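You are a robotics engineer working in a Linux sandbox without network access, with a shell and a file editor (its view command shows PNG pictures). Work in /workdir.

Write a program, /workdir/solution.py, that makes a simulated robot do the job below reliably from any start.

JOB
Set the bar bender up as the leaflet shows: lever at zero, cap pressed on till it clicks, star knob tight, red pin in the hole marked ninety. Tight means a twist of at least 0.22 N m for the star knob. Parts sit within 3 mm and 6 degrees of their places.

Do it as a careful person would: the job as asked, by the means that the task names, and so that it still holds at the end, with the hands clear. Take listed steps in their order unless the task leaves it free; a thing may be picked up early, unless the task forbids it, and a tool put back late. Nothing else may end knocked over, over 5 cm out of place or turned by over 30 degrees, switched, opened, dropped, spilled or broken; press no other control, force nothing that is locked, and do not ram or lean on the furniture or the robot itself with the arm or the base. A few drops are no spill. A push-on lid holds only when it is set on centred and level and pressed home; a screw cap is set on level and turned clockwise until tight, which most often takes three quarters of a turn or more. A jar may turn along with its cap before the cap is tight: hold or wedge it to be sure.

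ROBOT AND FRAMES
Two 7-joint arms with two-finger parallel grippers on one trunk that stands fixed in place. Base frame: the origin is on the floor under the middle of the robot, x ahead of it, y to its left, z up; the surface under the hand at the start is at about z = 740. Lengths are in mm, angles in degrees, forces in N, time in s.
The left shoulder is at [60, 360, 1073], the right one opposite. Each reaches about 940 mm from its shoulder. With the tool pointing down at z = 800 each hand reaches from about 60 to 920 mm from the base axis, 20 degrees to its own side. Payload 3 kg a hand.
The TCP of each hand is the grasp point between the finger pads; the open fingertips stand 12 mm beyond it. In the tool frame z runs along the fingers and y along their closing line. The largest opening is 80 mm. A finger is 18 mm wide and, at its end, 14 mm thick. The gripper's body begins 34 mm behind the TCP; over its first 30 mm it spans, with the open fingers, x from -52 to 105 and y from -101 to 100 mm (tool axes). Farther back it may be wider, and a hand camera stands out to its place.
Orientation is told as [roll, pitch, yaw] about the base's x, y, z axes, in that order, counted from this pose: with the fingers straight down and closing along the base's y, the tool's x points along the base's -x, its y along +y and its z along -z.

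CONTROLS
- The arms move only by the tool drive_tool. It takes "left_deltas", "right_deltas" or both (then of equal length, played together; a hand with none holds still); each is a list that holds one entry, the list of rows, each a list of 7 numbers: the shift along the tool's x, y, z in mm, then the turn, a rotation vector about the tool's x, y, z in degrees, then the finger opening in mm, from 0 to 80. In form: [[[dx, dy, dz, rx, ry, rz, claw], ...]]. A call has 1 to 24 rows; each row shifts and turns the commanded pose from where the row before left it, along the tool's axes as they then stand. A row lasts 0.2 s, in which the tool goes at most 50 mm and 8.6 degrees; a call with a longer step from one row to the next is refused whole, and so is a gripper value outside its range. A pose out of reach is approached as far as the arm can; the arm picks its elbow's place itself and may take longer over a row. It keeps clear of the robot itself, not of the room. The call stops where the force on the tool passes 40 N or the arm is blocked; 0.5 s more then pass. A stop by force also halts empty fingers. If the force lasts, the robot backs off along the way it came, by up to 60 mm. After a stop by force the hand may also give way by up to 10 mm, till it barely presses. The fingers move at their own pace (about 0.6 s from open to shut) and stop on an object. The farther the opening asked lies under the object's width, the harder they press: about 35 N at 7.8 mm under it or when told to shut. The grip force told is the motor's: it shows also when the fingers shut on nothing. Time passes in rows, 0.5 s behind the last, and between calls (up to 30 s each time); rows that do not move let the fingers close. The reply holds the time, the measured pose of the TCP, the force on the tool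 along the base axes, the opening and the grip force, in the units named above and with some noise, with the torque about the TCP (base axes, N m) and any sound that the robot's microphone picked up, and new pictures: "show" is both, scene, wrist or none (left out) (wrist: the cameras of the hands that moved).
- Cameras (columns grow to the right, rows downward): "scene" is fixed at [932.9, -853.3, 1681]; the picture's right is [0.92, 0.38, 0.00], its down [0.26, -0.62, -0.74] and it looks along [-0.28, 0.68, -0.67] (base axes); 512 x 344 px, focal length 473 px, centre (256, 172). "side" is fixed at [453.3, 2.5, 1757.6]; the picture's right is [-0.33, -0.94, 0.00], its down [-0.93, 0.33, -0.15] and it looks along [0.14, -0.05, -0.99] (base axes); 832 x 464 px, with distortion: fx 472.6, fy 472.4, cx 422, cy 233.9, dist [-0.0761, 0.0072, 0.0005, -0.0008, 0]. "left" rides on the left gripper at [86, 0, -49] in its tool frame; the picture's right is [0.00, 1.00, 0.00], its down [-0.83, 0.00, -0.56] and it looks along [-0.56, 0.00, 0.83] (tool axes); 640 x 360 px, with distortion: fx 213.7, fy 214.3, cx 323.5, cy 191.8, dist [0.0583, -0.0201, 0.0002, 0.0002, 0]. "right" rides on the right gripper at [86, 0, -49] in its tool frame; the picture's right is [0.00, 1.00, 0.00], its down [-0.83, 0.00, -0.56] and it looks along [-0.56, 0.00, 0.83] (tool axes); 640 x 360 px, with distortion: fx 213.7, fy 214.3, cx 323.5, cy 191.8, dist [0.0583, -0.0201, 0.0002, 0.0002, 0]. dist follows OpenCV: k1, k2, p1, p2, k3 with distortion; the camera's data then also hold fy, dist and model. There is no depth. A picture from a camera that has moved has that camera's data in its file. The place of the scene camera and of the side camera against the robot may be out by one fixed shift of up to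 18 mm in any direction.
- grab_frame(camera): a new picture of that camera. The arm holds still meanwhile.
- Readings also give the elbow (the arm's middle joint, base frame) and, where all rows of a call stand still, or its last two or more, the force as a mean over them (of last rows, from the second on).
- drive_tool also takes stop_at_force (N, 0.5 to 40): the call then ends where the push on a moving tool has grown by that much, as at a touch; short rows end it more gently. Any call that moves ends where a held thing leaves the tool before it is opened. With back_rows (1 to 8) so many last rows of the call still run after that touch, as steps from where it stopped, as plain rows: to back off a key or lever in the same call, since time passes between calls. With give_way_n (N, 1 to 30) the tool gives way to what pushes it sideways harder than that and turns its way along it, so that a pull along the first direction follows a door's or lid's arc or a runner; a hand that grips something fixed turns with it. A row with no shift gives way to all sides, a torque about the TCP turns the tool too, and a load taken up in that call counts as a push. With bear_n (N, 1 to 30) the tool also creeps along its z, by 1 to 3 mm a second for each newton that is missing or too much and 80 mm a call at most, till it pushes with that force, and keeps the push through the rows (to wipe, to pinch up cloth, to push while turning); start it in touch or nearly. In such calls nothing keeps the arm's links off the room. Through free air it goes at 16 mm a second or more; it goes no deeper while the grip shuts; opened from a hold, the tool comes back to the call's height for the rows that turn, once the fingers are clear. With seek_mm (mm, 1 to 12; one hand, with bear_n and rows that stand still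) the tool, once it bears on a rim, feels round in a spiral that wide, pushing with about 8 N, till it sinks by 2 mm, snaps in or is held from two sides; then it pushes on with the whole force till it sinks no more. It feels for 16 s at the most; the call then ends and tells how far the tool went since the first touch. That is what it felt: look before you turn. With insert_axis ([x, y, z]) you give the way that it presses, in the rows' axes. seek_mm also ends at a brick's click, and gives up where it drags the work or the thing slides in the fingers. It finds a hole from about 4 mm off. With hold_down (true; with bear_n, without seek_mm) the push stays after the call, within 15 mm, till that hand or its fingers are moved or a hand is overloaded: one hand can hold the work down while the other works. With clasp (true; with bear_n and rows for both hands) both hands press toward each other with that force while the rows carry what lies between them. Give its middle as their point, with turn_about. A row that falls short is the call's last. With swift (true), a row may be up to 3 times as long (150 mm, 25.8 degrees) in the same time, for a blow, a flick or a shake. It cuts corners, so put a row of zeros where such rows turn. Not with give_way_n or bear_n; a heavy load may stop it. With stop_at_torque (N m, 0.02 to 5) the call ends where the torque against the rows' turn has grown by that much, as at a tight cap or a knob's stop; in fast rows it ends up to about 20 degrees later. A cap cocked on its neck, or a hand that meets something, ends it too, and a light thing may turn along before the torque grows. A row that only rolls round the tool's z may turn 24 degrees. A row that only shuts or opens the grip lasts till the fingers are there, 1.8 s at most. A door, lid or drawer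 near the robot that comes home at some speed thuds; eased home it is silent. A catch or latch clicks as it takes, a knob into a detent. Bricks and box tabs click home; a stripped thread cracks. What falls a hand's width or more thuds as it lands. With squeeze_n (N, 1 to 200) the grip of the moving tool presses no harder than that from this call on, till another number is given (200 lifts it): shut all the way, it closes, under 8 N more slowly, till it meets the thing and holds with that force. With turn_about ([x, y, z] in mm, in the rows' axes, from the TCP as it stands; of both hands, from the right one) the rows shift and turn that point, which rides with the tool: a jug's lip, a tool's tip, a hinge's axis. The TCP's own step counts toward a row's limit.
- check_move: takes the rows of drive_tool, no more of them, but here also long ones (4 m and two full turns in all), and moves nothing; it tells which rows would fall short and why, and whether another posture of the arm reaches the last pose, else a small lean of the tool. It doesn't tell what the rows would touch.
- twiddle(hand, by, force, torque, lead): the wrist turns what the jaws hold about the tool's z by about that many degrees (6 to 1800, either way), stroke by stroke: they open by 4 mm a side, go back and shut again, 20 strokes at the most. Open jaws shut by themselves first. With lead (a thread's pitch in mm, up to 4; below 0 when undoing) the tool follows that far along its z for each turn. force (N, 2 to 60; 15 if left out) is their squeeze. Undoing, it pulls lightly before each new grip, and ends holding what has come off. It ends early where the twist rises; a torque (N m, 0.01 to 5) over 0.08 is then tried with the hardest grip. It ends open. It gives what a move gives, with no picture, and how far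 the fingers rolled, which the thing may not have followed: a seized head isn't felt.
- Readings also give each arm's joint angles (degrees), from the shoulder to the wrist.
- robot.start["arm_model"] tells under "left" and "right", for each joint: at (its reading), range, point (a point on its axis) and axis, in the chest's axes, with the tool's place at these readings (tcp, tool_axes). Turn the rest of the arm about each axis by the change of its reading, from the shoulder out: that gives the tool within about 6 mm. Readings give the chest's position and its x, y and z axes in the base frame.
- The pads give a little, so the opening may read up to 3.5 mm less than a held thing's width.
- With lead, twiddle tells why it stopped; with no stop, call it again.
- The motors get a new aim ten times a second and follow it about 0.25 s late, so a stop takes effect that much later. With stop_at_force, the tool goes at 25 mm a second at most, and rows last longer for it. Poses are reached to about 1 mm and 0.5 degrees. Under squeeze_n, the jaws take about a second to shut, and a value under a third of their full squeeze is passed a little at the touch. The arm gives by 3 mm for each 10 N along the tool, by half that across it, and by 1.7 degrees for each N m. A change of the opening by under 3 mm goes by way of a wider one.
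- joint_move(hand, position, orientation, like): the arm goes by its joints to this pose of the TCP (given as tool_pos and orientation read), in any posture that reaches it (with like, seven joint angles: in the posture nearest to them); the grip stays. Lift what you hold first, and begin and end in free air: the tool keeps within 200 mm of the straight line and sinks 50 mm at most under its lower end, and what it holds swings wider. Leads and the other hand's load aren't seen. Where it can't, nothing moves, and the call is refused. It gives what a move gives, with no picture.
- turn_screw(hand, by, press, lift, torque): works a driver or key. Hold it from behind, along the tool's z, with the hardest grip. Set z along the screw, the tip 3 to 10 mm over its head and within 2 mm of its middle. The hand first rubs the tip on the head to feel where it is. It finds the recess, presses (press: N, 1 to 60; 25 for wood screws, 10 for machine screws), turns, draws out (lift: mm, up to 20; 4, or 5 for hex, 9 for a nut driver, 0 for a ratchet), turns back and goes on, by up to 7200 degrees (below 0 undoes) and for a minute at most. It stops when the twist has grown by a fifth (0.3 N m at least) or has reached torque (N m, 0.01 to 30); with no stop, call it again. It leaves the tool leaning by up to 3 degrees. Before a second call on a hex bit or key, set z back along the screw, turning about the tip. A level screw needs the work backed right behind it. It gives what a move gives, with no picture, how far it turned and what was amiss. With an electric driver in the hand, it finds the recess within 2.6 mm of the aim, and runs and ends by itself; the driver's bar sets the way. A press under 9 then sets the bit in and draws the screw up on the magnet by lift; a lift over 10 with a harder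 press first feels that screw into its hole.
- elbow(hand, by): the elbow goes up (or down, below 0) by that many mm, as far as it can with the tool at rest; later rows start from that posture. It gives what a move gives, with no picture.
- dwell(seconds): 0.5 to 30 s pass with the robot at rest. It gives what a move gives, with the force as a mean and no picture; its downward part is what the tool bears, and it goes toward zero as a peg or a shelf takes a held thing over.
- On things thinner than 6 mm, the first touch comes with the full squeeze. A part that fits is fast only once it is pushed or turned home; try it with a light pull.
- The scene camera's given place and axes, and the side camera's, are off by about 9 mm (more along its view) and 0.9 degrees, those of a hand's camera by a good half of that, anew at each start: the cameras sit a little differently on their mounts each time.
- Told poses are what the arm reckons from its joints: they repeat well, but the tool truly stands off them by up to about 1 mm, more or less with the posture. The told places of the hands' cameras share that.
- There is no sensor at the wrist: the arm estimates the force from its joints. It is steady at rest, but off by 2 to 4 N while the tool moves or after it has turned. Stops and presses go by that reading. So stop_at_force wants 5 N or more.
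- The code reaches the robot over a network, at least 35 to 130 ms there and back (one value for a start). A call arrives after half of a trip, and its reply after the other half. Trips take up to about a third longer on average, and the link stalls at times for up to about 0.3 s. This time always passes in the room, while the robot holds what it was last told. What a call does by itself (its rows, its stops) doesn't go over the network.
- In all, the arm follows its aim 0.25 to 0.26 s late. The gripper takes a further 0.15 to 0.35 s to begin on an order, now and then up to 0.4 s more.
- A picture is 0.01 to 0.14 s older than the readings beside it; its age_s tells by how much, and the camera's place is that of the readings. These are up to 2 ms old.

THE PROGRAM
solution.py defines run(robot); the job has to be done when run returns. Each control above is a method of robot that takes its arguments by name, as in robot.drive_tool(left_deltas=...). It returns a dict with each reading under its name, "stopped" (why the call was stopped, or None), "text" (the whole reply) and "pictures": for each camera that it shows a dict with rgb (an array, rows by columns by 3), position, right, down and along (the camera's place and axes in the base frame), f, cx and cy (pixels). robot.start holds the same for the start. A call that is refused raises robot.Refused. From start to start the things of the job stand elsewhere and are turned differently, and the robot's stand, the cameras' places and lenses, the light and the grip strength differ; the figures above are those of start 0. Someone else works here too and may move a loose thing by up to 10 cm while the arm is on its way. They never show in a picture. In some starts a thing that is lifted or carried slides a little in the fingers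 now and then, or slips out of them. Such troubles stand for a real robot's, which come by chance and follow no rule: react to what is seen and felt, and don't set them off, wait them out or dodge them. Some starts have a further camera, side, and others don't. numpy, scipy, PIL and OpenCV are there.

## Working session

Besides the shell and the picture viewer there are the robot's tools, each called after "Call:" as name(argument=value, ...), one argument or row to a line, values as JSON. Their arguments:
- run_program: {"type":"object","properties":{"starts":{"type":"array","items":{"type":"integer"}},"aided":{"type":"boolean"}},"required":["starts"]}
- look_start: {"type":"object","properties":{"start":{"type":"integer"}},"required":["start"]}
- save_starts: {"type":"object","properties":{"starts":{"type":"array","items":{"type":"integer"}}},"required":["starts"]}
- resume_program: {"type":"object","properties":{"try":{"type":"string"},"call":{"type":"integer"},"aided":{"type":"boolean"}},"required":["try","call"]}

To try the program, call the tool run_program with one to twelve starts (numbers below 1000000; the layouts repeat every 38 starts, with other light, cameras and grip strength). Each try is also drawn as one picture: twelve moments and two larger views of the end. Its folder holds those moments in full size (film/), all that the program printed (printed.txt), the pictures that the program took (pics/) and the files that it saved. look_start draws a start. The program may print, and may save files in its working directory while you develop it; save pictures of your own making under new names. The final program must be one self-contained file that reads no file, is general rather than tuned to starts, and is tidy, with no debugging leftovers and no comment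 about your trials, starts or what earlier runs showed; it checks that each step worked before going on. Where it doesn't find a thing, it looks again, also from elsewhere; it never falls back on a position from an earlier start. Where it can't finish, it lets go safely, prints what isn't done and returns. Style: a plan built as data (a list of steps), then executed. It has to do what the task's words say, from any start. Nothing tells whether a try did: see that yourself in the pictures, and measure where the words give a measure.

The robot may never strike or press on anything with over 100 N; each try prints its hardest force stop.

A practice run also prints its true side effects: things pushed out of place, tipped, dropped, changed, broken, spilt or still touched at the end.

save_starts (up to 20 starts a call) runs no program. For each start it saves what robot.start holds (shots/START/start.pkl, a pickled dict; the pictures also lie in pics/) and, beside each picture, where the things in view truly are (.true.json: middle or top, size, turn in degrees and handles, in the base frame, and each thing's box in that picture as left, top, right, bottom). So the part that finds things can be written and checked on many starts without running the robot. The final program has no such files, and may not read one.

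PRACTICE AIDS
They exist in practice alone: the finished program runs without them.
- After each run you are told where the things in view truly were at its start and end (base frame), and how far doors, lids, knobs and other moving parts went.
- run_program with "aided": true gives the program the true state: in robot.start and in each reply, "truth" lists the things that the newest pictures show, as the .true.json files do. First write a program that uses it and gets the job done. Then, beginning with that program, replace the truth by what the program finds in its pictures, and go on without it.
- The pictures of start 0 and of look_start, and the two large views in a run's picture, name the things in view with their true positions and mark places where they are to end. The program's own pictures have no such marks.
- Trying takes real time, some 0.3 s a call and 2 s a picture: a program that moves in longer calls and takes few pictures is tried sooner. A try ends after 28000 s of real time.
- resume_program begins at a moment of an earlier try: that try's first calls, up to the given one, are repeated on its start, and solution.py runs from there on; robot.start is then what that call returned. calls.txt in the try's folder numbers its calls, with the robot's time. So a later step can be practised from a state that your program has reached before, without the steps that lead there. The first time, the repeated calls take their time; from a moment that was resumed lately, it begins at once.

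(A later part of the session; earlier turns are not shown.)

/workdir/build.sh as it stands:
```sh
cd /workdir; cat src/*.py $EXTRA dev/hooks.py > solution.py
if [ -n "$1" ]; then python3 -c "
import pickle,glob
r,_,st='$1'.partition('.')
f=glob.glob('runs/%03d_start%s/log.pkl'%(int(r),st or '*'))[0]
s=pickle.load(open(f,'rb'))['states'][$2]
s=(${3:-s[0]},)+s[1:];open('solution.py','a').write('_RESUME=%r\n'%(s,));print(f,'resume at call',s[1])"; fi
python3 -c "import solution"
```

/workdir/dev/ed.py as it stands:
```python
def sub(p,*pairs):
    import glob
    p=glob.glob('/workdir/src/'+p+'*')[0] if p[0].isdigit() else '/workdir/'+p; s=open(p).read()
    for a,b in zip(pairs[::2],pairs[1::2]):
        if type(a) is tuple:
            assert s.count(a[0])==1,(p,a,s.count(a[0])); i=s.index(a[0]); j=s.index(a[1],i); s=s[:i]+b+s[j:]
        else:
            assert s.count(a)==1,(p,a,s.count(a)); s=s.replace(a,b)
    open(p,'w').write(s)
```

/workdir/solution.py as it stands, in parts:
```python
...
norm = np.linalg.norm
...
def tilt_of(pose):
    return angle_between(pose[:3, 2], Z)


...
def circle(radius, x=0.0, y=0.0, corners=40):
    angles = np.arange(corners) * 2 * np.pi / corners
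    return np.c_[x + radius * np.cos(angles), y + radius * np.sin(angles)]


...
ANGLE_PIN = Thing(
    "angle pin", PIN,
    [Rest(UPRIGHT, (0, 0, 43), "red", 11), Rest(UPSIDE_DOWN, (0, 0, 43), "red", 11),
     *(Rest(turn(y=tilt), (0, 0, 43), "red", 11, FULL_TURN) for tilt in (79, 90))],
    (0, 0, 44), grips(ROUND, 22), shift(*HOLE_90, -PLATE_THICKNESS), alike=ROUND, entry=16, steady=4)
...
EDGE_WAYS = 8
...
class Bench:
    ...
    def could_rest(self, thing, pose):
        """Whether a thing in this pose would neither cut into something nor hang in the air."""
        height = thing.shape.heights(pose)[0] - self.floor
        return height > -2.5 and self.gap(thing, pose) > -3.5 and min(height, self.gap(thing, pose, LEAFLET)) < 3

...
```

```bash
cd /workdir && cat src/30_vision.py; sed -n '501p;1204p;1219p' solution.py
```

```text
# ---------------------------------------------------------------- pictures

CAMERA_MOUNT = shift(86, 0, -49) @ turn(y=-34.22) @ turn(z=90)
GAMMA = 1.8
EDGE_WAYS = 8
CONTRASTS = np.array([(0.25, 0.5, 0.25), (1.5, -1.5, 0), (0, -1, 1)])  # brightness, red and blue against green


@lru_cache
def finger_solids(opening, spare=0.0):
    """Both fingers in the tool frame: the pad, the slanted neck and the root of each."""
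    solids = []
    for side in (0, 180):
        place = turn(z=side) @ shift(y=opening / 2) @ pose_of(np.c_[Y, Z, X], 0)
        solids += [Solid(rectangle(14 + 2 * spare, 18 + 2 * spare, 7, 3), -9 - spare, 9 + spare, place=place),
                   Solid([(8 - spare, -6), (13 - spare, -34), (27 + spare, -34), (27 + spare, -20), (14 + spare, -2)],
                         -10.5 - spare, 10.5 + spare, place=place)]
    return solids


def ramp(value, zero, one):
    return np.clip((value - zero) / (one - zero), 0, 1)


class View:
    """A hand camera's picture, placed by the tool's pose and the camera's mount."""

    def __init__(self, picture, tool, mount, opening):
        self.focal = np.array([picture["f"], picture.get("fy", picture["f"])])
        self.centre = np.array([picture["cx"], picture["cy"]])
        self.distortion = np.array(picture.get("dist", np.zeros(5)), float)
        self.rgb = np.asarray(picture["rgb"])
        self.size = np.array(self.rgb.shape[1::-1])
        self.light = ((self.rgb + 20.0) ** GAMMA).astype(np.uint16)
        self.tool, self.mount = tool, mount
        self.fingers = finger_solids(opening, spare=1.5)
        self.set_scene([])

    def set_scene(self, placed):
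        """Takes note of the shapes, each with its pose, that may stand in the way."""
        self.screens = [(None, inv(self.tool), finger, 0.0) for finger in self.fingers]
        self.screens += [(shape, inv(pose), solid, -1.2) for shape, pose in placed for solid in shape.solids]
        self.bounds = np.array([[*apply(inv(frame), solid.middle), solid.radius]
                                for _, frame, solid, _ in self.screens])

    @property
    def eye(self):
        return apply(self.tool, self.mount[:3, 3])

    @cached_property
    def colours(self):
        """How much each pixel has of each of COLOURS, judged against the wood; last, if it is free of the fingers."""
        red, green, blue = np.log(cv2.GaussianBlur(np.float32(self.rgb), (0, 0), 0.8) + 8).transpose(2, 0, 1)
        light, warm, cold = green, red - green, blue - green
        wood = (np.abs(warm - 0.2) < 0.15) & (np.abs(cold + 0.5) < 0.23)
        if wood.sum() > 2000:
            light, warm, cold = (plane - np.median(plane[wood]) for plane in (light, warm, cold))
        else:
            light, warm, cold = light - np.median(light), warm - 0.2, cold + 0.42
        neutral = ramp(cold, 0.12, 0.24) * ramp(warm, 0.0, -0.08) * ramp(warm, -0.38, -0.3)
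        dark, glare = ramp(light, -0.55, -1.15), ramp(np.float32(self.rgb[..., 0]), 220, 245)
        black = np.maximum(dark * ramp(cold, -0.15, 0.1) * ramp(abs(warm), 0.35, 0.25),
                           neutral * ramp(light, 0.5, -0.4))
        planes = {
            "red": ramp(warm, 0.2, 0.45),
            "blue": ramp(warm, -0.26, -0.36),
            "black": black,
            "dark": np.maximum(dark, 0.7 * black),
            "white": neutral * ramp(light, -0.6, 0),
            "grey": neutral * ramp(light, -1.0, -0.6),
            "pale": neutral * ramp(light, -1.4, -0.9),
            "yellow": ramp(cold - 0.3 * np.minimum(light, 0) - 0.15 * glare, -0.1, -0.3) * ramp(warm, 0.3, 0.2),
            "brass": np.maximum(ramp(cold, 0.1, -0.1) * ramp(warm, 0.3, 0.2), glare),
            "brown": ramp(warm, 0, 0.05) * ramp(warm, 0.3, 0.2) * ramp(cold, -0.25, -0.15),
            "shade": ramp(light, -0.1, -0.8),
            "wood": ramp(cold, 0.22, 0.12) * ramp(warm, 0.3, 0.2),
        }
        contrast = np.abs(green - np.log(cv2.medianBlur(np.uint8(self.rgb[..., 1]), 121) + 8.0))
        planes["odd"] = 0.35 + 0.65 * np.max([1 - planes["wood"], planes["yellow"], ramp(contrast, 0.15, 0.5)], 0)
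        free = np.ones(light.shape, np.float32)
        for finger in self.fingers:
            cv2.fillConvexPoly(free, cv2.convexHull(self.project(apply(self.tool, finger.corners)).astype(np.int32)), 0)
        return np.array([np.uint8(255 * plane * free) for plane in (*map(planes.get, COLOURS), free)])

    @cached_property
    def edges(self):
        """How clear an edge runs through or beside each pixel, for each of EDGE_WAYS that its normal may point."""
        contrasts = cv2.GaussianBlur(np.log(self.rgb + 20.0) @ CONTRASTS.T, (0, 0), 1)
        down, across = np.gradient(np.float32(contrasts), axis=(0, 1))
        slopes = np.array([norm(x * across + y * down, axis=2) for x, y in circle(1, corners=2 * EDGE_WAYS)[:EDGE_WAYS]])
        clarity = np.uint8(255 * ramp(slopes - 2 * np.roll(slopes, EDGE_WAYS // 2, 0), 0.005, 0.04))
        return np.array([cv2.dilate(plane, np.ones((3, 3), np.uint8)) for plane in clarity])

    def read(self, planes, which, points):
        pixels = self.project(points)
        column, row = np.moveaxis(np.clip(pixels.round(), 0, self.size - 1).astype(int), -1, 0)
        return np.float32(planes[which, row, column]) / 255 * self.frames(pixels)

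    def sample(self, points, colours):
        """How much of these colours lies at these points; nothing where they are out of sight."""
        return self.read(self.colours, colours, points)

    def sample_edges(self, points, normals):
        """How clear the edges are at these points, counting only those with about these normals in the picture."""
        ways = np.arctan2(normals[:, 1], normals[:, 0]) / np.pi * EDGE_WAYS
        return self.read(self.edges, ways.round().astype(int) % EDGE_WAYS, points)

    def fineness(self, points):
        """Pixels to the millimetre at these points."""
        return self.focal[0] / norm(points - self.eye, axis=-1)

    def project(self, points):
        camera = self.tool @ self.mount
        local = (points - camera[:3, 3]) @ camera[:3, :3]
        depth = np.maximum(local[..., 2], 1e-2)
        x, y = local[..., 0] / depth, local[..., 1] / depth
        k1, k2, p1, p2, k3 = self.distortion
        r2 = np.minimum(x * x + y * y, 3.5)
        gain = 1 + r2 * (k1 + r2 * (k2 + r2 * k3)) + 2 * np.clip(p1 * y + p2 * x, -0.1, 0.1)
        return np.stack([x * gain + p2 * r2, y * gain + p1 * r2], -1) * self.focal + self.centre

    def frames(self, pixels):
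        return ((pixels > 3) & (pixels < self.size - 4)).all(-1)

    def shows(self, points, owner):
        """Which of these points of a shape are in the picture and hidden by nothing else."""
        seen = self.frames(self.project(points))
        if not seen.any():
            return seen
        middle = points.mean(0)
        sight, offsets = self.eye - middle, self.bounds[:, :3] - middle
        passing = norm(offsets - np.clip(offsets @ sight / (sight @ sight), 0, 1)[:, None] * sight, axis=1)
        for index in np.flatnonzero(passing < self.bounds[:, 3] + norm(points - middle, axis=1).max()):
            shape, frame, solid, skin = self.screens[index]
            if shape is not owner:
                seen &= ~solid.hides(apply(frame, points), apply(frame, self.eye), skin)
        return seen

    def draw(self, middles, spans):
        """Pixels, normals and lengths that these bits of edge have in the picture."""
        pixels = self.project(middles)
        along = (self.project(middles + 0.1 * spans) - pixels) * 10
        return pixels, unit(along[:, ::-1] * (1, -1)), norm(along, axis=1)

    def snap(self, pixels, normals, reach):
        """Offset and strength of the likeliest edge within reach along each normal."""
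        offsets = np.arange(-reach - 3, reach + 3.1, 0.5)
        lines = pixels[:, None] + normals[:, None] * offsets[:, None]
        sideways = (normals[:, ::-1] * (1, -1))[:, None]
        profile = sum(cv2.remap(self.light, (lines + k * sideways).astype(np.float32), None, cv2.INTER_LINEAR,
                                borderMode=cv2.BORDER_REPLICATE).astype(np.float32) for k in (-1, 0, 1))
        contrasts = profile / profile.mean(1, keepdims=True) / GAMMA @ CONTRASTS.T
        slope = 2 * norm(gaussian_filter1d(contrasts, 1.6, axis=1, order=1, mode="nearest"), axis=2)
        before, here, after = slope[:, 5:-7], slope[:, 6:-6], slope[:, 7:-5]
        peaks = offsets[6:-6] + 0.25 * (before - after) / np.minimum(before - 2 * here + after, -1e-9)
        strength = np.where((here >= before) & (here > after), here, 0)
        best = (np.sqrt(strength) * np.exp(-0.7 * (offsets[6:-6] / reach) ** 2)).argmax(1)
        rows = np.arange(len(pixels))
        return np.clip(peaks[rows, best], -reach - 1, reach + 1), strength[rows, best]


# ---------------------------------------------------------------- fitting shapes to pictures

@dataclass
class Match:
    """Edge points of a shape paired with the edges found beside them in one view."""
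    view: View
    points: np.ndarray
    found: np.ndarray
    normals: np.ndarray
    weights: np.ndarray

    def misses(self, pose):
        return ((self.view.project(apply(pose, self.points)) - self.found) * self.normals).sum(1)


def match_edges(shape, pose, view, reach):
    points, spans = shape.seen_edges(pose, view)
    if len(points) < 5:
        return None
    pixels, normals, lengths = view.draw(apply(pose, points), spans @ pose[:3, :3].T)
    offsets, strengths = view.snap(pixels, normals, reach)
    weights = ramp(strengths, 0.015, 0.09) * np.minimum(lengths / 3, 1)
    return Match(view, points, pixels + normals * offsets[:, None], normals, weights)


def robust_solve(misses, weights, start, leeway, scale):
    """The parameters with the least misses, where gross misses count little and `leeway` is their prior spread."""
    values = np.array(start, float)
    base = misses(values)
    slopes = np.array([(misses(values + step) - base) / 0.01 for step in 0.01 * np.eye(len(values))]).T
    prior = np.diag((0.7 / np.maximum(leeway, 1e-4)) ** 2)
    change = np.zeros(len(values))
    for spread in scale * np.array([4, 2, 1.5, 1, 1, 1]):
        trust = weights / (1 + ((base + slopes @ change) / spread) ** 2) ** 2
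        change = -np.linalg.solve(slopes.T * trust @ slopes + prior, slopes.T @ (trust * base) + prior @ values)
    return values + change


def fit(shape, pose, views, leeway, reaches=(6, 4, 2, 2), frame=np.eye(4)):
    """Moves the shape, by about `leeway` along and round the frame's axes, till its edges lie on those seen."""
    def moved(by):
        return frame @ nudged(local, by[:6]) @ turn(z=by[6])

    step, local, leeway = np.zeros(7), inv(frame) @ pose, (*leeway, shape.spin)
    for reach in reaches:
        matches = [m for m in (match_edges(shape, moved(step), view, reach) for view in views) if m]
        if not matches:
            break
        step = robust_solve(lambda by: np.concatenate([m.misses(moved(by)) for m in matches]),
                            np.concatenate([m.weights for m in matches]), step, leeway, 0.5 * reach)
    spin = yaw_of(inv(pose) @ moved(step)) if shape.is_round else 0
    return moved(step) @ turn(z=-spin)


def colour_score(amounts, colours):
    """The mean amount of the right colour, with every colour of the shape counted about alike."""
    weights = np.bincount(colours)[colours] ** -0.7
    return amounts @ weights / weights.sum()


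def rate(shape, pose, views):
    """From 0 to 1: how well the pictures bear out that the shape stands so."""
    scores, weights = [0.0], [0.01]
    for view in views:
        points, spans = shape.seen_edges(pose, view)
        spots, colours, share = shape.seen_spots(pose, view)
        if len(points) < 5 or len(spots) < 3:
            continue
        pixels, normals, lengths = view.draw(apply(pose, points), spans @ pose[:3, :3].T)
        fineness = view.fineness(apply(pose, points))
        offsets, strengths = view.snap(pixels, normals, 2)
        support = ramp(strengths, 0.015, 0.06) * np.exp(-(offsets / (0.8 + 0.4 * fineness)) ** 2)
        colour = colour_score(view.sample(apply(pose, spots), colours), colours)
        scores.append(np.average(support, weights=lengths) * (0.2 + 0.8 * colour))
        weights.append(fineness.mean() * share ** 2)
    return np.average(scores, weights=weights)


# ---------------------------------------------------------------- finding things

FLAT = (15, 15, 0, 0, 0, 10)
PROPPED = (15, 15, 8, 12, 12, 12)
TUMBLED = (15, 15, 15, 25, 25, 25)
HELD = (3, 0.3, 0.5, 0.3, 0.3, 3)
SLID = (8, 0.5, 8, 0.3, 0.3, 3)
SWIVELLED = (8, 0.5, 8, 1, 15, 10)
CERTAIN, SURE, FAINT = 0.58, 0.38, 0.25


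class Chart:
    """A grid over a part of the table."""

    def __init__(self, x=(300, 1060), y=(-660, 660), cell=3.0):
        grid = np.meshgrid(np.arange(*x, cell), np.arange(*y, cell), [0.0], indexing="ij")
        self.points, self.cell = np.stack(grid, -1)[:, :, 0], cell
        self.wanted = np.ones(self.points.shape[:2], bool)

    def paint(self, views, colour, z):
        """How much of a colour the level plane at z has in each cell, and which cells were seen."""
        points = self.points + z * Z
        amount, seen = np.zeros((2, *self.wanted.shape), np.float32)
        for view in views:
            found, free = view.sample(points, np.array([COLOURS.index(colour), -1])[:, None, None])
            weight = view.fineness(points) ** 6
            amount += weight * found
            seen += weight * free
        return amount / np.maximum(seen, 1e-9), seen > 0

    def peaks(self, scores, apart, count):
        """The cells of the highest separate peaks."""
        size = 2 * int(apart / self.cell) + 1
        highest = scores >= cv2.dilate(scores, np.ones((size, size), np.uint8))
        cells = np.argwhere(highest & self.wanted & (scores > 0.02))
        return [tuple(cell) for cell in cells[np.argsort(-scores[tuple(cells.T)])[:count]]]


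def best_views(views, point, shape, count):
    """The views that show the point, and the room round it, in most detail."""
    around = point + at_height([(0, 0), *circle(22, corners=6)], 0)
    shown = [(view.shows(around, shape), view) for view in views]
    worth = [(view.fineness(point) * seen.mean() ** 3, view) for seen, view in shown
             if seen[0] and view.fineness(point) > 0.42]
    return [view for _, view in sorted(worth, key=lambda entry: -entry[0])[:count]]


def best_of(rated):
    return max(rated, key=lambda entry: entry[0], default=(0.0, None))


def fit_nearby(shape, pose, view):
    """The best rating and pose that fits in one view reach, from round a rough pose and where the colours match."""
    moves = list(itertools.product((0, -7, 7), (0, -7, 7), [0]))
    points, colours, _ = shape.seen_spots(pose, view)
    if len(set(colours)) > 1:
        few = (colours != np.bincount(colours).argmax()) | (np.arange(len(colours)) % 3 == 0)
        grid = np.array(list(itertools.product(range(-28, 29, 4), repeat=3)))
        points, colours = apply(pose, points[few]), colours[few]
        scores = np.concatenate([colour_score(view.sample(points + some[:, None], colours), colours)
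                                 for some in np.array_split(grid, 45)])
        moves += list(grid[np.argsort(-scores)[:5]])
    fits = [fit(shape, shift(*move) @ pose, [view], (15, 15, 8, 0.7, 0.7, 4), (10, 7, 5, 3, 2)) for move in moves]
    return best_of((rate(shape, fitted, [view]) * shape.seen_spots(fitted, view)[2] ** 0.25, fitted) for fitted in fits)


def find_fixture(fixture, view, z):
    """The rating and pose of a large thing, found by the pattern of colours that it makes on the table."""
    chart, half = Chart(cell=4), 64
    painted = {colour: chart.paint([view], colour, z) for colour in {colour for colour, _ in fixture.pattern}}
    scores = np.ones((len(fixture.yaws), *chart.wanted.shape), np.float32)
    for score, yaw in zip(scores, fixture.yaws):
        for colour, patch in fixture.pattern:
            kernel = np.zeros((2 * half + 1, 2 * half + 1), np.float32)
            cells = apply(turn(z=yaw), at_height(patch - fixture.middle, 0))[:, 1::-1] / chart.cell + half
            cv2.fillConvexPoly(kernel, cells.round().astype(np.int32), 1)
            amount, seen = painted[colour]
            score *= 0.15 + 0.85 * cv2.filter2D(np.where(seen, amount, 0.6), -1, kernel / kernel.sum())
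    found = []
    for cell, flip in itertools.product(chart.peaks(scores.max(0), 40, 2), fixture.flips):
        yaw = fixture.yaws[scores[(slice(None), *cell)].argmax()] + flip
        pose = shift(*chart.points[cell][:2], z) @ turn(z=yaw) @ inv(shift(*fixture.middle))
        found.append(fit_nearby(fixture.shape, pose, view))
    return best_of(found)


def refit(shape, pose, views, leeways, frame=np.eye(4), plausible=lambda pose: True):
    """The rating and pose after fits within ever wider leeways; a wider fit has to be plausible and clearly better."""
    options = []
    for wider, leeway in enumerate(leeways):
        pose = fit(shape, pose, views, leeway, frame=frame)
        if not wider or plausible(pose):
            options.append((rate(shape, pose, views) - 0.08 * wider, pose))
    return best_of(options)


def bore_evidence(pose, views):
    """How clearly the views show the cap's bore, darker than its rim, at the end where this pose has it."""
    def brightness(view, radius, z):
        pixels = view.project(apply(pose, at_height(circle(radius), z)))
        return cv2.remap(np.float32(view.rgb[..., 0]) + 1, np.float32(pixels[None]), None, cv2.INTER_LINEAR)

    evidence = 0.0
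    for view, (z, way) in itertools.product(views, ((0, -1), (CAP_HEIGHT, 1))):
        facing = way * unit(view.eye - apply(pose, z * Z)) @ pose[:3, 2]
        if facing > 0.15 and view.shows(apply(pose, at_height(circle(8), z)), CAP).all():
            rim = np.percentile(brightness(view, 8, z), 25)
            middle = np.percentile([brightness(view, radius, z) for radius in (1.5, 3.5)], 15)
            evidence -= way * facing * np.clip(np.log(rim / middle) - 0.08, -0.12, 0.3)
    return evidence


def cap_the_right_way_round(pose, views):
    """The cap's outline is much the same whichever way it points, so its bore has to tell."""
    middle, options = shift(*apply(pose, CAP_HEIGHT / 2 * Z)), []
    for yaw in (0, 90):
        turned = fit(CAP, middle @ turn(z=yaw) @ inv(middle) @ pose, views, FLAT)
        evidence = bore_evidence(turned, views)
        if evidence < 0:
            turned = fit(CAP, turned @ shift(z=CAP_HEIGHT) @ UPSIDE_DOWN, views, FLAT)
        trace("cap", yaw, rate(CAP, turned, views), evidence)
        options.append((rate(CAP, turned, views) + abs(evidence) / 2, turned))
    return best_of(options)[1]


def likeness(shape, pose, moves, views, colour):
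    """For each move of the shape: how well the views have its colours within its outline, and not round it."""
    scores, count = np.zeros(len(moves)), 0.3
    for view in views:
        points, colours, share = shape.seen_spots(pose, view)
        if share > 0.3 and len(points) > 2:
            inside = view.sample(apply(pose, points) + moves[:, None], colours)
            halo = view.sample(apply(pose, shape.halo(pose, view)) + moves[:, None], COLOURS.index(colour))
            scores += colour_score(inside, colours) * share ** 0.2 * (1 - 0.7 * halo.sum(1) / max(1, halo.shape[1]))
            count += 1
    return scores / count


def guesses_by_colour(thing, rest, views, chart, z):
    """Yields scored rough poses of a thing that rests in this way at height z, from the spots of its telling colour."""
    resting = thing.resting(rest.attitude)
    cue = apply(resting, rest.cue)
    amount, _ = chart.paint(views, rest.colour, z + cue[2])
    blur = 0.6 * rest.size / chart.cell
    spots = cv2.GaussianBlur(amount, (0, 0), blur) - cv2.GaussianBlur(amount, (0, 0), 2 * blur)
    reach = np.linspace(-0.6, 0.6, 7) * rest.size
    offsets = np.array(list(itertools.product(rest.slide or reach, reach, [0.0])))
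    for cell in chart.peaks(spots, rest.size, min(40, 360 // len(rest.yaws))):
        place = shift(*chart.points[cell][:2], z)
        near, options = best_views(views, apply(place, cue * Z), thing.shape, 2), []
        for yaw in rest.yaws if near else ():
            pose, moves = place @ turn(z=yaw) @ shift(*-cue[:2]) @ resting, apply(turn(z=yaw), offsets)
            scores = likeness(thing.shape, pose, moves, near, rest.colour) - 0.001 * norm(moves, axis=1)
            options.append((scores.max() * spots[cell] ** 0.5, shift(*moves[scores.argmax()]) @ pose))
        yield from sorted(options, key=lambda option: -option[0])[:3]


def guesses_by_outline(thing, rest, views, plate):
    """Yields scored rough poses of a thing that rests in this way on the plate, against which only its edges show."""
    resting = thing.resting(rest.attitude)
    resting = shift(*-apply(resting, rest.cue)[:2]) @ resting
    moves = np.array(list(itertools.product(range(-14, 15, 2), range(-14, 15, 2), [0])))
    for x, y in itertools.product(range(-80, 101, 30), range(-122, 103, 28)):
        options = []
        for yaw in rest.yaws:
            pose, scores, count = plate @ shift(x, y) @ turn(z=yaw) @ resting, np.zeros(len(moves)), 30
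            for view in views:
                points, spans = thing.shape.seen_edges(pose, view)
                _, normals, _ = view.draw(apply(pose, points), spans @ pose[:3, :3].T)
                scores += view.sample_edges(apply(pose, points) + moves[:, None], normals).sum(1)
                count += len(points)
            options.append((scores.max() / count, shift(*moves[scores.argmax()]) @ pose))
        yield best_of(options)


def sightings(thing, rest, views, guesses):
    """Yields the ratings and poses of the likeliest guesses, fitted to the views that show them best."""
    for _, pose in sorted(guesses, key=lambda guess: -guess[0])[:12]:
        near = best_views(views, apply(pose, rest.cue), thing.shape, 3)
        fits = [fit(thing.shape, pose, near, FLAT, reaches) for reaches in ((5, 3, 2), (12, 7, 4, 2))]
        yield best_of((rate(thing.shape, fitted, near), fitted) for fitted in fits)


def tumblings(thing, near, views, floor):
    """Yields the ratings and poses of a thing with its cue near a point, tumbled about till it covers its colours."""
    def fittest(turns, places, groups, count):
        clouds = points @ turns.inv().as_matrix() + places[:, None]
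        scores = sum(colour_score(view.sample(clouds, colours), colours) for view in views)
        scores = (scores - ramp(clouds[..., 2].min(1), floor, floor - 15)).reshape(groups, -1)
        chosen = (np.argsort(-scores)[:, :count] + np.arange(groups)[:, None] * scores.shape[1]).ravel()
        return turns[chosen], places[chosen]

    shape, cue, random = thing.shape, np.array(thing.rests[-1].cue), np.random.default_rng(0)
    spots = random.permutation(shape.spots[shape.spots[:, 6] != COLOURS.index("shade")])[:80]
    points, colours = spots[:, :3] - cue, SIDE_COLOURS[spots[:, 6].astype(int)]
    radii = np.sqrt((points ** 2).sum(1).mean() - (points ** 2).mean(0))
    turns, places = fittest(Rotation.random(8000, random), random.normal(near, 8, (8000, 3)), 1, 24)
    for spread in (8, 6, 4, 3, 2, 1):
        parents = np.repeat(np.arange(len(places)), 150)
        twists, moves = random.normal(0, spread, (2, len(parents), 3))
        turns, places = fittest(turns[parents] * Rotation.from_rotvec(twists / radii), places[parents] + moves / 2,
                                len(places), 1)
    for rotation, place in zip(turns.as_matrix(), places):
        pose = fit(shape, pose_of(rotation, place) @ shift(*-cue), views, TUMBLED, (8, 6, 4, 3, 2, 2))
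        yield rate(shape, pose, views), pose


        slopes = np.array([norm(x * across + y * down, axis=2) for x, y in circle(1, corners=2 * EDGE_WAYS)[:EDGE_WAYS]])
        """Yields rated poses of a thing on the chart: upright, or if it may have fallen, any way up and on the plate."""
        possible = (pose for pose in poses if self.could_rest(thing, pose) or (thing is ANGLE_PIN and tilt_of(pose) < 5))
```

```bash
cd /workdir/dev && python3 - <<'EOF'
from ed import sub
sub('30','''        slopes = np.array([norm(x * across + y * down, axis=2) for x, y in circle(1, corners=2 * EDGE_WAYS)[:EDGE_WAYS]])
''','''        ways = circle(1, corners=2 * EDGE_WAYS)[:EDGE_WAYS]
        slopes = np.array([norm(x * across + y * down, axis=2) for x, y in ways])
''')
sub('50','''"""Yields rated poses of a thing on the chart: upright, or if it may have fallen, any way up and on the plate."""''',
'''"""Yields rated poses of a thing on the chart; if it may have fallen, also tipped over and on the plate."""''',
'''        possible = (pose for pose in poses if self.could_rest(thing, pose) or (thing is ANGLE_PIN and tilt_of(pose) < 5))
''','''        possible = (pose for pose in poses
                    if self.could_rest(thing, pose) or (thing is ANGLE_PIN and tilt_of(pose) < 5))
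''')
EOF
cd /workdir && python3 dev/final.py && cp solution.py dev/final_candidate_1.py && sh build.sh && cat dev/sum.sh dev/sb.sh && cat dev/hooks.py
```

```text
unused local find_fixture score
unused local find_fixture score
unused [] lines 1989 long []
for d in /workdir/runs/$1_start*; do echo "--- ${d##*/}"; grep -E "!! Try|heard|twist \S+ \[|press \[|seek|again|on seat bending" $d/trace.txt | grep -v "left the tool {" | sed -e 's/; the commanded.*//' -e "s/drive_tool {'stop_at_force': //" | cut -c1-${2:-150}; done
for d in /workdir/runs/$1_start*; do echo "--- ${d##*/}"; grep -E "!! (Try|tipped)" $d/trace.txt | sed -e 's/ (stopped in row.*hand)//' -e 's/; the commanded.*//' -e 's/!! Trying to [^:]*://' | uniq -c -f3 | cut -c6-130; done

# ---- development hooks
import pickle as _pk, time as _tm, traceback as _tb
np.set_printoptions(suppress=True,precision=2,linewidth=200)
_LOG={'views':[],'calls':[]}; _S={'clock':0,'n':0}
def _f(a):
    if type(a) is tuple and a and isinstance(a[0],str) and a[0]=='truth':
        t=_S.get('T',{}).get(a[1].name)
        if not t or a[2] is None: return ''
        c=a[1].shape.corners;e=apply(a[2],(c.min(0)+c.max(0))/2)-t['centre']
        return 'E[%.1f %.1f %.1f'%tuple(e)+(' yaw %.1f'%((yaw_of(a[2])-t['yaw']+90)%180-90) if a[1].name in('bending lever','stop block') else '')+(' tilt %d/%d'%(tilt_of(a[2]),t['tilt']) if t['tilt'] or tilt_of(a[2])>1 else '')+']'
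    if isinstance(a,np.ndarray) and a.shape==(4,4):
        if a[2,2]<-.3: b=a@FINGERS_DOWN; return f"<{a[0,3]:.1f} {a[1,3]:.1f} {a[2,3]:.1f} yaw {np.degrees(np.arctan2(-b[0,1],b[1,1])):.1f} lean {np.degrees(np.arcsin(b[2,0])):.0f} v>"
        return f"<{a[0,3]:.1f} {a[1,3]:.1f} {a[2,3]:.1f} yaw {yaw_of(a):.1f}"+(f" tilt {angle_between(a[:3,2],Z):.0f}" if a[2,2]<.9998 else "")+">"
    if isinstance(a,np.ndarray) and a.ndim==1: return '['+' '.join(f'{v:.2f}' if abs(v)>.004 else '0' for v in a)+']'
    if isinstance(a,(float,np.floating)): return f'{a:.2f}'
    return str(a)
import builtins as _bi
def trace(*a):
    if a==('trouble',''): return
    with open('trace.txt','a') as f: _bi.print(f"{_S['clock']:.0f}s c{_S['n']} v{len(_LOG['views'])-1}",*map(_f,a),file=f)
def print(*a):
    trace('!!',*a); t=str(a[0]); _S['sb']=_S.get('sb',0)+t.startswith('Trying')
    if t.startswith('Not done'):
        if _S.get('nd'): return
        _S['nd']=1
    if not t.startswith(('Trying','tipped','The lever','The cap','The knob')): _bi.print(*a,*(['setbacks',_S['sb']] if t=='real' else []),flush=True)
_call=Link.call
_STD=('left','right','chest','clock','stopped','text','truth','pictures','taken')
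def _c(self,control,**k):
    _S['n']+=1
    if _S['clock']>2300: raise RuntimeError('too long')
    r=_call(self,control,**k); _S['clock']=r.get('clock',_S['clock'])
    _LOG['calls'].append((control,k,{a:b for a,b in r.items() if a not in('pictures','text')}))
    ex={a:b for a,b in r.items() if not a.startswith(_STD) or (a.startswith(('left ','right ')) and 'joints allow' not in a)}
    ex={a:b for a,b in ex.items() if 'mean' not in a and a not in('stops so far','every row is in reach')}
    if r['stopped'] or ex:
        h=k.get('hand') or ('left' if 'left_deltas' in k else 'right')
        trace('  *',control,{a:b for a,b in k.items() if 'deltas' not in a and a!='insert_axis'},(r['stopped'] or '').split(';')[0].replace('the force on the tool changed by as much as was asked','touch').replace('stopped in ',''),ex,r.get(h+'_ft_force'),r.get(h+'_torque'),r.get(h+'_gripper_width'))
    if control=='grab_frame': _S['truth']=r.get('truth')
    return r
Link.call=_c
_vo=Arm.view_of
def _v(self,reply):
    v=_vo(self,reply)
    T={t['name']:t for t in reply.get('truth') or []}
    _S['T']=T
    _LOG['views'].append(dict(side=self.side,n=_S['n'],told=shift(*-self.offset)@self.pose,opening=self.opening,truth=T,hold=self.hold and (self.hold.thing.name,self.hold.pose.copy()),pic={k:x for k,x in reply['pictures'][self.side].items() if k!='rgb'}))
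    return v
Arm.view_of=_v
_ji=Job.__init__
import io as _io, base64 as _b64
class _P(_pk.Pickler):
    def persistent_id(s,o):
        if isinstance(o,Thing): return ('T',o.name)
        if isinstance(o,Link): return ('L',0)
        if isinstance(o,View): return ('V',0)
class _U(_pk.Unpickler):
    def persistent_load(s,p): return {t.name:t for t in THINGS}[p[1]] if p[0]=='T' else _S['link'] if p[0]=='L' else None
    def find_class(s,m,n): return globals()[n] if n in globals() and not m.startswith(('numpy','builtins')) else super().find_class(m,n)
def _enc(o):
    if isinstance(o,(Thing,Link,View)): return o
    if isinstance(o,Arm) and not _S.get('top'): return ('@arm',o.side)
    if isinstance(o,dict): return {_enc(k):_enc(v) for k,v in o.items()}
    if type(o) in (list,tuple,set): return type(o)(map(_enc,o))
    if type(o).__name__ in globals() and hasattr(o,'__dict__'): _S['top']=0; return ('@obj',type(o).__name__,_enc(o.__dict__))
    return o
def _dec(o):
    if type(o) is tuple and o and isinstance(o[0],str) and o[0]=='@arm': return _S['arms'][o[1]]
    if type(o) is tuple and o and isinstance(o[0],str) and o[0]=='@obj': x=object.__new__(globals()[o[1]]); x.__dict__.update(_dec(o[2])); return x
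    if isinstance(o,dict): return {_dec(k):_dec(v) for k,v in o.items()}
    if type(o) in (list,tuple,set): return type(o)(map(_dec,o))
    return o
def _state(j):
    A=[]
    for a in j.arms: _S['top']=1; A.append(_enc(a))
    f=_io.BytesIO(); _P(f).dump((A,_enc(j.__dict__),{k:v for k,v in j.link.readings.items() if k not in('pictures','truth','text')})); return _b64.b64encode(f.getvalue()).decode()
def _j(self,robot):
    _S['job']=self
    if '_RESUME' not in globals(): return _ji(self,robot)
    _S['link']=Link(robot); _S['n']=_RESUME[1]
    A,D,R=_U(_io.BytesIO(_b64.b64decode(_RESUME[2]))).load()
    _S['link'].readings={**R,**_S['link'].readings}
    _S['arms']={a.side:a for a in map(_dec,A)}
    self.__dict__.update(_dec(D)); del PLAN[:_RESUME[0]]; _S['k']=_RESUME[0]
_perform=perform
def perform(job,step):
    k=_S.get('k',0); _S['k']=k+1
    _LOG.setdefault('states',{})[k]=(k,_S['n'],_state(job)); trace('== step',k,step.aim)
    return _perform(job,step)
Job.__init__=_j
_run=run
def run(robot):
    t=_tm.time()
    try: _run(robot)
    except Exception: print(_tb.format_exc()[-1500:])
    finally:
        j=_S['job'];_LOG['cal']={a.side:(a.mount,a.offset) for a in j.arms};_LOG['plate']=j.bench.plate;_LOG['leaflet']=j.bench.leaflet
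        _pk.dump(_LOG,open('log.pkl','wb'));print('real',round(_tm.time()-t),'cpu',round(_tm.process_time()),'MB',__import__('resource').getrusage(0).ru_maxrss//1024)
```

Call:
run_program(
  starts=[77,79,81,82,84,86,87,89,90,91,92,93],
  aided=true,
)

```text
start 77: the program ran to its end; ended at 786 s after 287 calls; force stops 0; side effects: none; picture: runs/033_start77/film.png
truly, at the start (base frame, mm): bending lever middle [606.0, -128.0, 762.0], turned 5.0 degrees; counter roller middle [479.0, 1.0, 753.0], turned -171.0 degrees; forming roll middle [465.0, 230.0, 753.0], turned 21.0 degrees; nylon washer middle [490.0, 315.0, 744.0], turned 9.0 degrees; stop block middle [427.0, -244.0, 758.0], turned 116.0 degrees; angle pin middle [914.0, -173.0, 768.0], turned 114.0 degrees; retaining cap middle [572.0, 396.0, 747.0], turned 36.0 degrees; star knob middle [684.0, 489.0, 754.0], turned -136.0 degrees; pin block middle [705.0, -270.0, 755.0], turned -90.0 degrees
truly, at the end (base frame, mm): bending lever middle [655.0, -26.0, 778.0], turned -90.0 degrees; counter roller middle [655.0, 33.0, 779.0], turned -171.0 degrees; forming roll middle [655.0, 80.0, 779.0], turned 21.0 degrees; nylon washer middle [655.0, 80.0, 796.0], turned 8.0 degrees; stop block middle [597.0, 38.0, 774.0], turned 90.0 degrees; angle pin middle [722.0, 101.0, 768.0], turned -127.0 degrees; retaining cap middle [656.0, 33.0, 801.0], turned 36.0 degrees; star knob middle [655.0, 80.0, 815.0], turned -157.0 degrees
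The bar bender is set up.
real 1005 cpu 108 MB 237 setbacks 0

start 79: the program ran to its end; ended at 769 s after 277 calls; force stops 0; side effects: none; picture: runs/033_start79/film.png
truly, at the start (base frame, mm): bending lever middle [602.0, -209.0, 762.0], turned 14.0 degrees; counter roller middle [516.0, -82.0, 753.0], turned -50.0 degrees; forming roll middle [466.0, 290.0, 753.0], turned -134.0 degrees; nylon washer middle [594.0, 322.0, 744.0], turned 59.0 degrees; stop block middle [794.0, -319.0, 758.0], turned -15.0 degrees; angle pin middle [828.0, -263.0, 768.0], turned 100.0 degrees; retaining cap middle [591.0, 193.0, 747.0], turned 25.0 degrees; star knob middle [699.0, 241.0, 754.0], turned -171.0 degrees; pin block middle [705.0, -320.0, 755.0], turned -90.0 degrees; leaflet middle [915.0, -12.0, 873.0], turned -94.0 degrees
truly, at the end (base frame, mm): bending lever middle [655.0, -76.0, 778.0], turned -90.0 degrees; counter roller middle [655.0, -17.0, 779.0], turned -21.0 degrees; forming roll middle [655.0, 31.0, 779.0], turned -141.0 degrees; nylon washer middle [655.0, 30.0, 796.0], turned 59.0 degrees; stop block middle [597.0, -13.0, 774.0], turned 90.0 degrees; angle pin middle [722.0, 51.0, 768.0], turned 60.0 degrees; retaining cap middle [655.0, -16.0, 800.0], turned 25.0 degrees; star knob middle [655.0, 30.0, 815.0], turned 165.0 degrees
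The bar bender is set up.
real 1034 cpu 153 MB 237 setbacks 2

start 81: the program ran to its end; ended at 758 s after 296 calls; force stops 0; side effects: none; picture: runs/033_start81/film.png
truly, at the start (base frame, mm): bending lever middle [618.0, -185.0, 762.0], turned -66.0 degrees; counter roller middle [728.0, 345.0, 753.0], turned -103.0 degrees; forming roll middle [599.0, 42.0, 753.0], turned 76.0 degrees; nylon washer middle [588.0, 281.0, 744.0], turned 172.0 degrees; stop block middle [646.0, -377.0, 758.0], turned 48.0 degrees; angle pin middle [760.0, -415.0, 768.0], turned -82.0 degrees; retaining cap middle [520.0, 239.0, 747.0], turned -20.0 degrees; star knob middle [792.0, 262.0, 754.0], turned 147.0 degrees
truly, at the end (base frame, mm): bending lever middle [754.0, -76.0, 778.0], turned -90.0 degrees; counter roller middle [755.0, -16.0, 779.0], turned -102.0 degrees; forming roll middle [755.0, 30.0, 779.0], turned 36.0 degrees; nylon washer middle [755.0, 30.0, 796.0], turned 172.0 degrees; stop block middle [697.0, -13.0, 774.0], turned -90.0 degrees; angle pin middle [822.0, 51.0, 768.0], turned -32.0 degrees; retaining cap middle [755.0, -17.0, 800.0], turned -21.0 degrees; star knob middle [755.0, 30.0, 815.0], turned 122.0 degrees
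The bar bender is set up.
real 982 cpu 107 MB 233 setbacks 0

start 82: the program ran to its end; ended at 718 s after 268 calls; force stops 0; side effects: none; picture: runs/033_start82/film.png
truly, at the start (base frame, mm): bending lever middle [684.0, -143.0, 762.0], turned -25.0 degrees; counter roller middle [519.0, 174.0, 753.0], turned -16.0 degrees; forming roll middle [441.0, 131.0, 753.0], turned -55.0 degrees; nylon washer middle [720.0, 278.0, 744.0], turned 114.0 degrees; stop block middle [376.0, -17.0, 758.0], turned 5.0 degrees; angle pin middle [831.0, -311.0, 768.0], turned -176.0 degrees; retaining cap middle [595.0, 453.0, 747.0], turned -148.0 degrees; star knob middle [725.0, 472.0, 754.0], turned 85.0 degrees; pin block middle [705.0, -270.0, 755.0], turned -90.0 degrees
truly, at the end (base frame, mm): bending lever middle [655.0, -27.0, 778.0], turned -90.0 degrees; counter roller middle [655.0, 33.0, 779.0], turned -46.0 degrees; forming roll middle [655.0, 80.0, 779.0], turned -55.0 degrees; nylon washer middle [655.0, 81.0, 796.0], turned 114.0 degrees; stop block middle [597.0, 37.0, 774.0], turned 90.0 degrees; angle pin middle [722.0, 101.0, 768.0], turned 164.0 degrees; retaining cap middle [655.0, 33.0, 800.0], turned -148.0 degrees; star knob middle [655.0, 80.0, 815.0], turned 58.0 degrees
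The bar bender is set up.
real 937 cpu 95 MB 237 setbacks 0

start 84: the program ran to its end; ended at 780 s after 290 calls; force stops 0; side effects: none; picture: runs/033_start84/film.png
truly, at the start (base frame, mm): bending lever middle [745.0, -282.0, 762.0], turned -5.0 degrees; counter roller middle [796.0, -59.0, 753.0], turned -107.0 degrees; forming roll middle [530.0, 285.0, 753.0], turned 82.0 degrees; nylon washer middle [797.0, 94.0, 744.0], turned 24.0 degrees; stop block middle [497.0, -165.0, 758.0], turned -4.0 degrees; angle pin middle [731.0, -475.0, 768.0], turned 128.0 degrees; retaining cap middle [741.0, 241.0, 747.0], turned -75.0 degrees; star knob middle [722.0, 369.0, 754.0], turned -45.0 degrees; pin block middle [705.0, -370.0, 755.0], turned -90.0 degrees
truly, at the end (base frame, mm): bending lever middle [654.0, -126.0, 778.0], turned -91.0 degrees; counter roller middle [654.0, -67.0, 779.0], turned -57.0 degrees; forming roll middle [655.0, -19.0, 779.0], turned 83.0 degrees; nylon washer middle [655.0, -19.0, 796.0], turned -16.0 degrees; stop block middle [597.0, -62.0, 774.0], turned -90.0 degrees; angle pin middle [722.0, 1.0, 768.0], turned 128.0 degrees; retaining cap middle [655.0, -66.0, 801.0], turned -70.0 degrees; star knob middle [655.0, -20.0, 815.0], turned -74.0 degrees
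The bar bender is set up.
real 977 cpu 104 MB 236 setbacks 2

start 86: the program ran to its end; ended at 725 s after 258 calls; force stops 0; side effects: none; picture: runs/033_start86/film.png
truly, at the start (base frame, mm): bending lever middle [533.0, -221.0, 762.0], turned 7.0 degrees; counter roller middle [638.0, 172.0, 753.0], turned 70.0 degrees; forming roll middle [722.0, 147.0, 753.0], turned 101.0 degrees; nylon washer middle [419.0, 0.0, 744.0], turned 135.0 degrees; stop block middle [470.0, -325.0, 758.0], turned 109.0 degrees; angle pin middle [767.0, -345.0, 768.0], turned -164.0 degrees; retaining cap middle [396.0, 234.0, 747.0], turned 34.0 degrees; star knob middle [578.0, 361.0, 754.0], turned 143.0 degrees; pin block middle [705.0, -370.0, 755.0], turned -90.0 degrees
truly, at the end (base frame, mm): bending lever middle [655.0, -126.0, 778.0], turned -90.0 degrees; counter roller middle [655.0, -66.0, 779.0], turned 69.0 degrees; forming roll middle [655.0, -19.0, 779.0], turned 101.0 degrees; nylon washer middle [655.0, -20.0, 796.0], turned 135.0 degrees; stop block middle [597.0, -62.0, 774.0], turned -90.0 degrees; angle pin middle [722.0, 1.0, 768.0], turned -164.0 degrees; retaining cap middle [655.0, -66.0, 800.0], turned 43.0 degrees; star knob middle [655.0, -20.0, 815.0], turned 122.0 degrees
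The bar bender is set up.
real 914 cpu 91 MB 233 setbacks 0

start 87: the program ran to its end; ended at 755 s after 291 calls; force stops 0; side effects: none; picture: runs/033_start87/film.png
truly, at the start (base frame, mm): bending lever middle [798.0, -70.0, 762.0], turned -6.0 degrees; counter roller middle [780.0, 395.0, 753.0], turned 171.0 degrees; forming roll middle [687.0, 380.0, 753.0], turned 9.0 degrees; nylon washer middle [683.0, 506.0, 744.0], turned -132.0 degrees; stop block middle [585.0, -193.0, 758.0], turned -101.0 degrees; angle pin middle [863.0, -168.0, 768.0], turned 163.0 degrees; retaining cap middle [595.0, 258.0, 747.0], turned 127.0 degrees; star knob middle [850.0, 424.0, 754.0], turned -102.0 degrees; pin block middle [805.0, -220.0, 755.0], turned -90.0 degrees
truly, at the end (base frame, mm): bending lever middle [755.0, 24.0, 778.0], turned -90.0 degrees; counter roller middle [755.0, 84.0, 779.0], turned 142.0 degrees; forming roll middle [755.0, 131.0, 779.0], turned 9.0 degrees; nylon washer middle [755.0, 130.0, 796.0], turned -133.0 degrees; stop block middle [697.0, 87.0, 774.0], turned -90.0 degrees; angle pin middle [822.0, 151.0, 768.0], turned -177.0 degrees; retaining cap middle [755.0, 84.0, 800.0], turned 128.0 degrees; star knob middle [755.0, 130.0, 815.0], turned -130.0 degrees
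The bar bender is set up.
real 983 cpu 107 MB 237 setbacks 0

start 89: the program ran to its end; ended at 828 s after 313 calls; force stops 0; side effects: none; picture: runs/033_start89/film.png
truly, at the start (base frame, mm): bending lever middle [629.0, -223.0, 762.0], turned 6.0 degrees; counter roller middle [586.0, 8.0, 753.0], turned -150.0 degrees; forming roll middle [558.0, 363.0, 753.0], turned -59.0 degrees; nylon washer middle [785.0, 364.0, 744.0], turned -53.0 degrees; stop block middle [623.0, -120.0, 758.0], turned -103.0 degrees; angle pin middle [730.0, -362.0, 768.0], turned 56.0 degrees; retaining cap middle [669.0, 431.0, 747.0], turned 4.0 degrees; star knob middle [777.0, 293.0, 754.0], turned -98.0 degrees; pin block middle [805.0, -320.0, 755.0], turned -90.0 degrees
truly, at the end (base frame, mm): bending lever middle [755.0, -76.0, 779.0], turned -90.0 degrees; counter roller middle [755.0, -16.0, 779.0], turned -150.0 degrees; forming roll middle [755.0, 30.0, 779.0], turned -61.0 degrees; nylon washer middle [755.0, 31.0, 796.0], turned -54.0 degrees; stop block middle [697.0, -12.0, 774.0], turned 90.0 degrees; angle pin middle [822.0, 51.0, 768.0], turned 96.0 degrees; retaining cap middle [755.0, -17.0, 800.0], turned 4.0 degrees; star knob middle [755.0, 30.0, 815.0], turned -124.0 degrees
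The bar bender is set up.
real 1036 cpu 115 MB 236 setbacks 0

start 90: the program ran to its end; ended at 1270 s after 389 calls; force stops 0; side effects: none; picture: runs/033_start90/film.png
truly, at the start (base frame, mm): bending lever middle [626.0, -324.0, 762.0], turned -6.0 degrees; counter roller middle [624.0, 129.0, 753.0], turned 163.0 degrees; forming roll middle [479.0, -33.0, 753.0], turned 78.0 degrees; nylon washer middle [567.0, -134.0, 744.0], turned 159.0 degrees; stop block middle [470.0, -121.0, 758.0], turned 157.0 degrees; angle pin middle [790.0, -365.0, 768.0], turned 64.0 degrees; retaining cap middle [642.0, 205.0, 747.0], turned -169.0 degrees; star knob middle [778.0, 301.0, 754.0], turned 95.0 degrees; pin block middle [755.0, -420.0, 755.0], turned -90.0 degrees
truly, at the end (base frame, mm): bending lever middle [705.0, -176.0, 778.0], turned -90.0 degrees; counter roller middle [705.0, -116.0, 779.0], turned 162.0 degrees; forming roll middle [705.0, -70.0, 779.0], turned 78.0 degrees; nylon washer middle [705.0, -70.0, 796.0], turned 173.0 degrees; stop block middle [647.0, -113.0, 774.0], turned 90.0 degrees; angle pin middle [772.0, -49.0, 768.0], turned 64.0 degrees; retaining cap middle [705.0, -117.0, 801.0], turned -143.0 degrees; star knob middle [705.0, -70.0, 815.0], turned 139.0 degrees
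The bar bender is set up.
real 1805 cpu 729 MB 237 setbacks 4

start 91: the program ran to its end; ended at 755 s after 276 calls; force stops 0; side effects: none; picture: runs/033_start91/film.png
truly, at the start (base frame, mm): bending lever middle [760.0, -155.0, 762.0], turned 25.0 degrees; counter roller middle [821.0, 252.0, 753.0], turned 46.0 degrees; forming roll middle [590.0, 100.0, 753.0], turned -58.0 degrees; nylon washer middle [657.0, 383.0, 744.0], turned -129.0 degrees; stop block middle [709.0, -290.0, 758.0], turned 100.0 degrees; angle pin middle [826.0, -278.0, 768.0], turned 39.0 degrees; retaining cap middle [599.0, 328.0, 747.0], turned -117.0 degrees; star knob middle [845.0, 454.0, 754.0], turned 92.0 degrees; pin block middle [794.0, -285.0, 755.0], turned -95.0 degrees
truly, at the end (base frame, mm): bending lever middle [756.0, -26.0, 778.0], turned -90.0 degrees; counter roller middle [756.0, 34.0, 779.0], turned 46.0 degrees; forming roll middle [755.0, 81.0, 779.0], turned -58.0 degrees; nylon washer middle [755.0, 81.0, 796.0], turned -128.0 degrees; stop block middle [697.0, 37.0, 774.0], turned -90.0 degrees; angle pin middle [822.0, 101.0, 768.0], turned 79.0 degrees; retaining cap middle [756.0, 33.0, 801.0], turned -116.0 degrees; star knob middle [755.0, 80.0, 815.0], turned 74.0 degrees
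The bar bender is set up.
real 964 cpu 107 MB 237 setbacks 0

start 92: the program ran to its end; ended at 703 s after 253 calls; force stops 0; side effects: none; picture: runs/033_start92/film.png
truly, at the start (base frame, mm): bending lever middle [648.0, -326.0, 762.0], turned 1.0 degrees; counter roller middle [486.0, 108.0, 753.0], turned 34.0 degrees; forming roll middle [413.0, 196.0, 753.0], turned 84.0 degrees; nylon washer middle [589.0, 175.0, 744.0], turned -71.0 degrees; stop block middle [731.0, -252.0, 758.0], turned 95.0 degrees; angle pin middle [642.0, -553.0, 768.0], turned -137.0 degrees; retaining cap middle [578.0, 116.0, 747.0], turned 178.0 degrees; star knob middle [873.0, 274.0, 754.0], turned -123.0 degrees; pin block middle [705.0, -420.0, 755.0], turned -90.0 degrees; leaflet middle [889.0, -21.0, 873.0], turned -86.0 degrees
truly, at the end (base frame, mm): bending lever middle [655.0, -177.0, 778.0], turned -90.0 degrees; counter roller middle [655.0, -117.0, 779.0], turned 34.0 degrees; forming roll middle [655.0, -70.0, 779.0], turned 83.0 degrees; nylon washer middle [655.0, -70.0, 796.0], turned -71.0 degrees; stop block middle [597.0, -113.0, 774.0], turned -90.0 degrees; angle pin middle [722.0, -50.0, 768.0], turned -138.0 degrees; retaining cap middle [655.0, -117.0, 800.0], turned 178.0 degrees; star knob middle [655.0, -70.0, 815.0], turned -131.0 degrees
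The bar bender is set up.
real 916 cpu 93 MB 233 setbacks 0

start 93: the program ran to its end; ended at 815 s after 295 calls; force stops 0; side effects: none; picture: runs/033_start93/film.png
truly, at the start (base frame, mm): bending lever middle [620.0, -174.0, 762.0], turned 0.0 degrees; counter roller middle [630.0, -85.0, 753.0], turned 102.0 degrees; forming roll middle [801.0, 163.0, 753.0], turned -5.0 degrees; nylon washer middle [493.0, 137.0, 744.0], turned -94.0 degrees; stop block middle [598.0, -325.0, 758.0], turned -132.0 degrees; angle pin middle [790.0, -271.0, 768.0], turned 36.0 degrees; retaining cap middle [660.0, 275.0, 747.0], turned 110.0 degrees; star knob middle [721.0, 258.0, 754.0], turned 54.0 degrees; pin block middle [705.0, -270.0, 755.0], turned -90.0 degrees
truly, at the end (base frame, mm): bending lever middle [655.0, -26.0, 778.0], turned -90.0 degrees; counter roller middle [655.0, 33.0, 779.0], turned 163.0 degrees; forming roll middle [655.0, 81.0, 779.0], turned -85.0 degrees; nylon washer middle [655.0, 80.0, 796.0], turned -94.0 degrees; stop block middle [597.0, 37.0, 774.0], turned 90.0 degrees; angle pin middle [722.0, 101.0, 768.0], turned 16.0 degrees; retaining cap middle [656.0, 33.0, 801.0], turned 111.0 degrees; star knob middle [655.0, 80.0, 815.0], turned 44.0 degrees
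The bar bender is set up.
real 999 cpu 119 MB 237 setbacks 1
```

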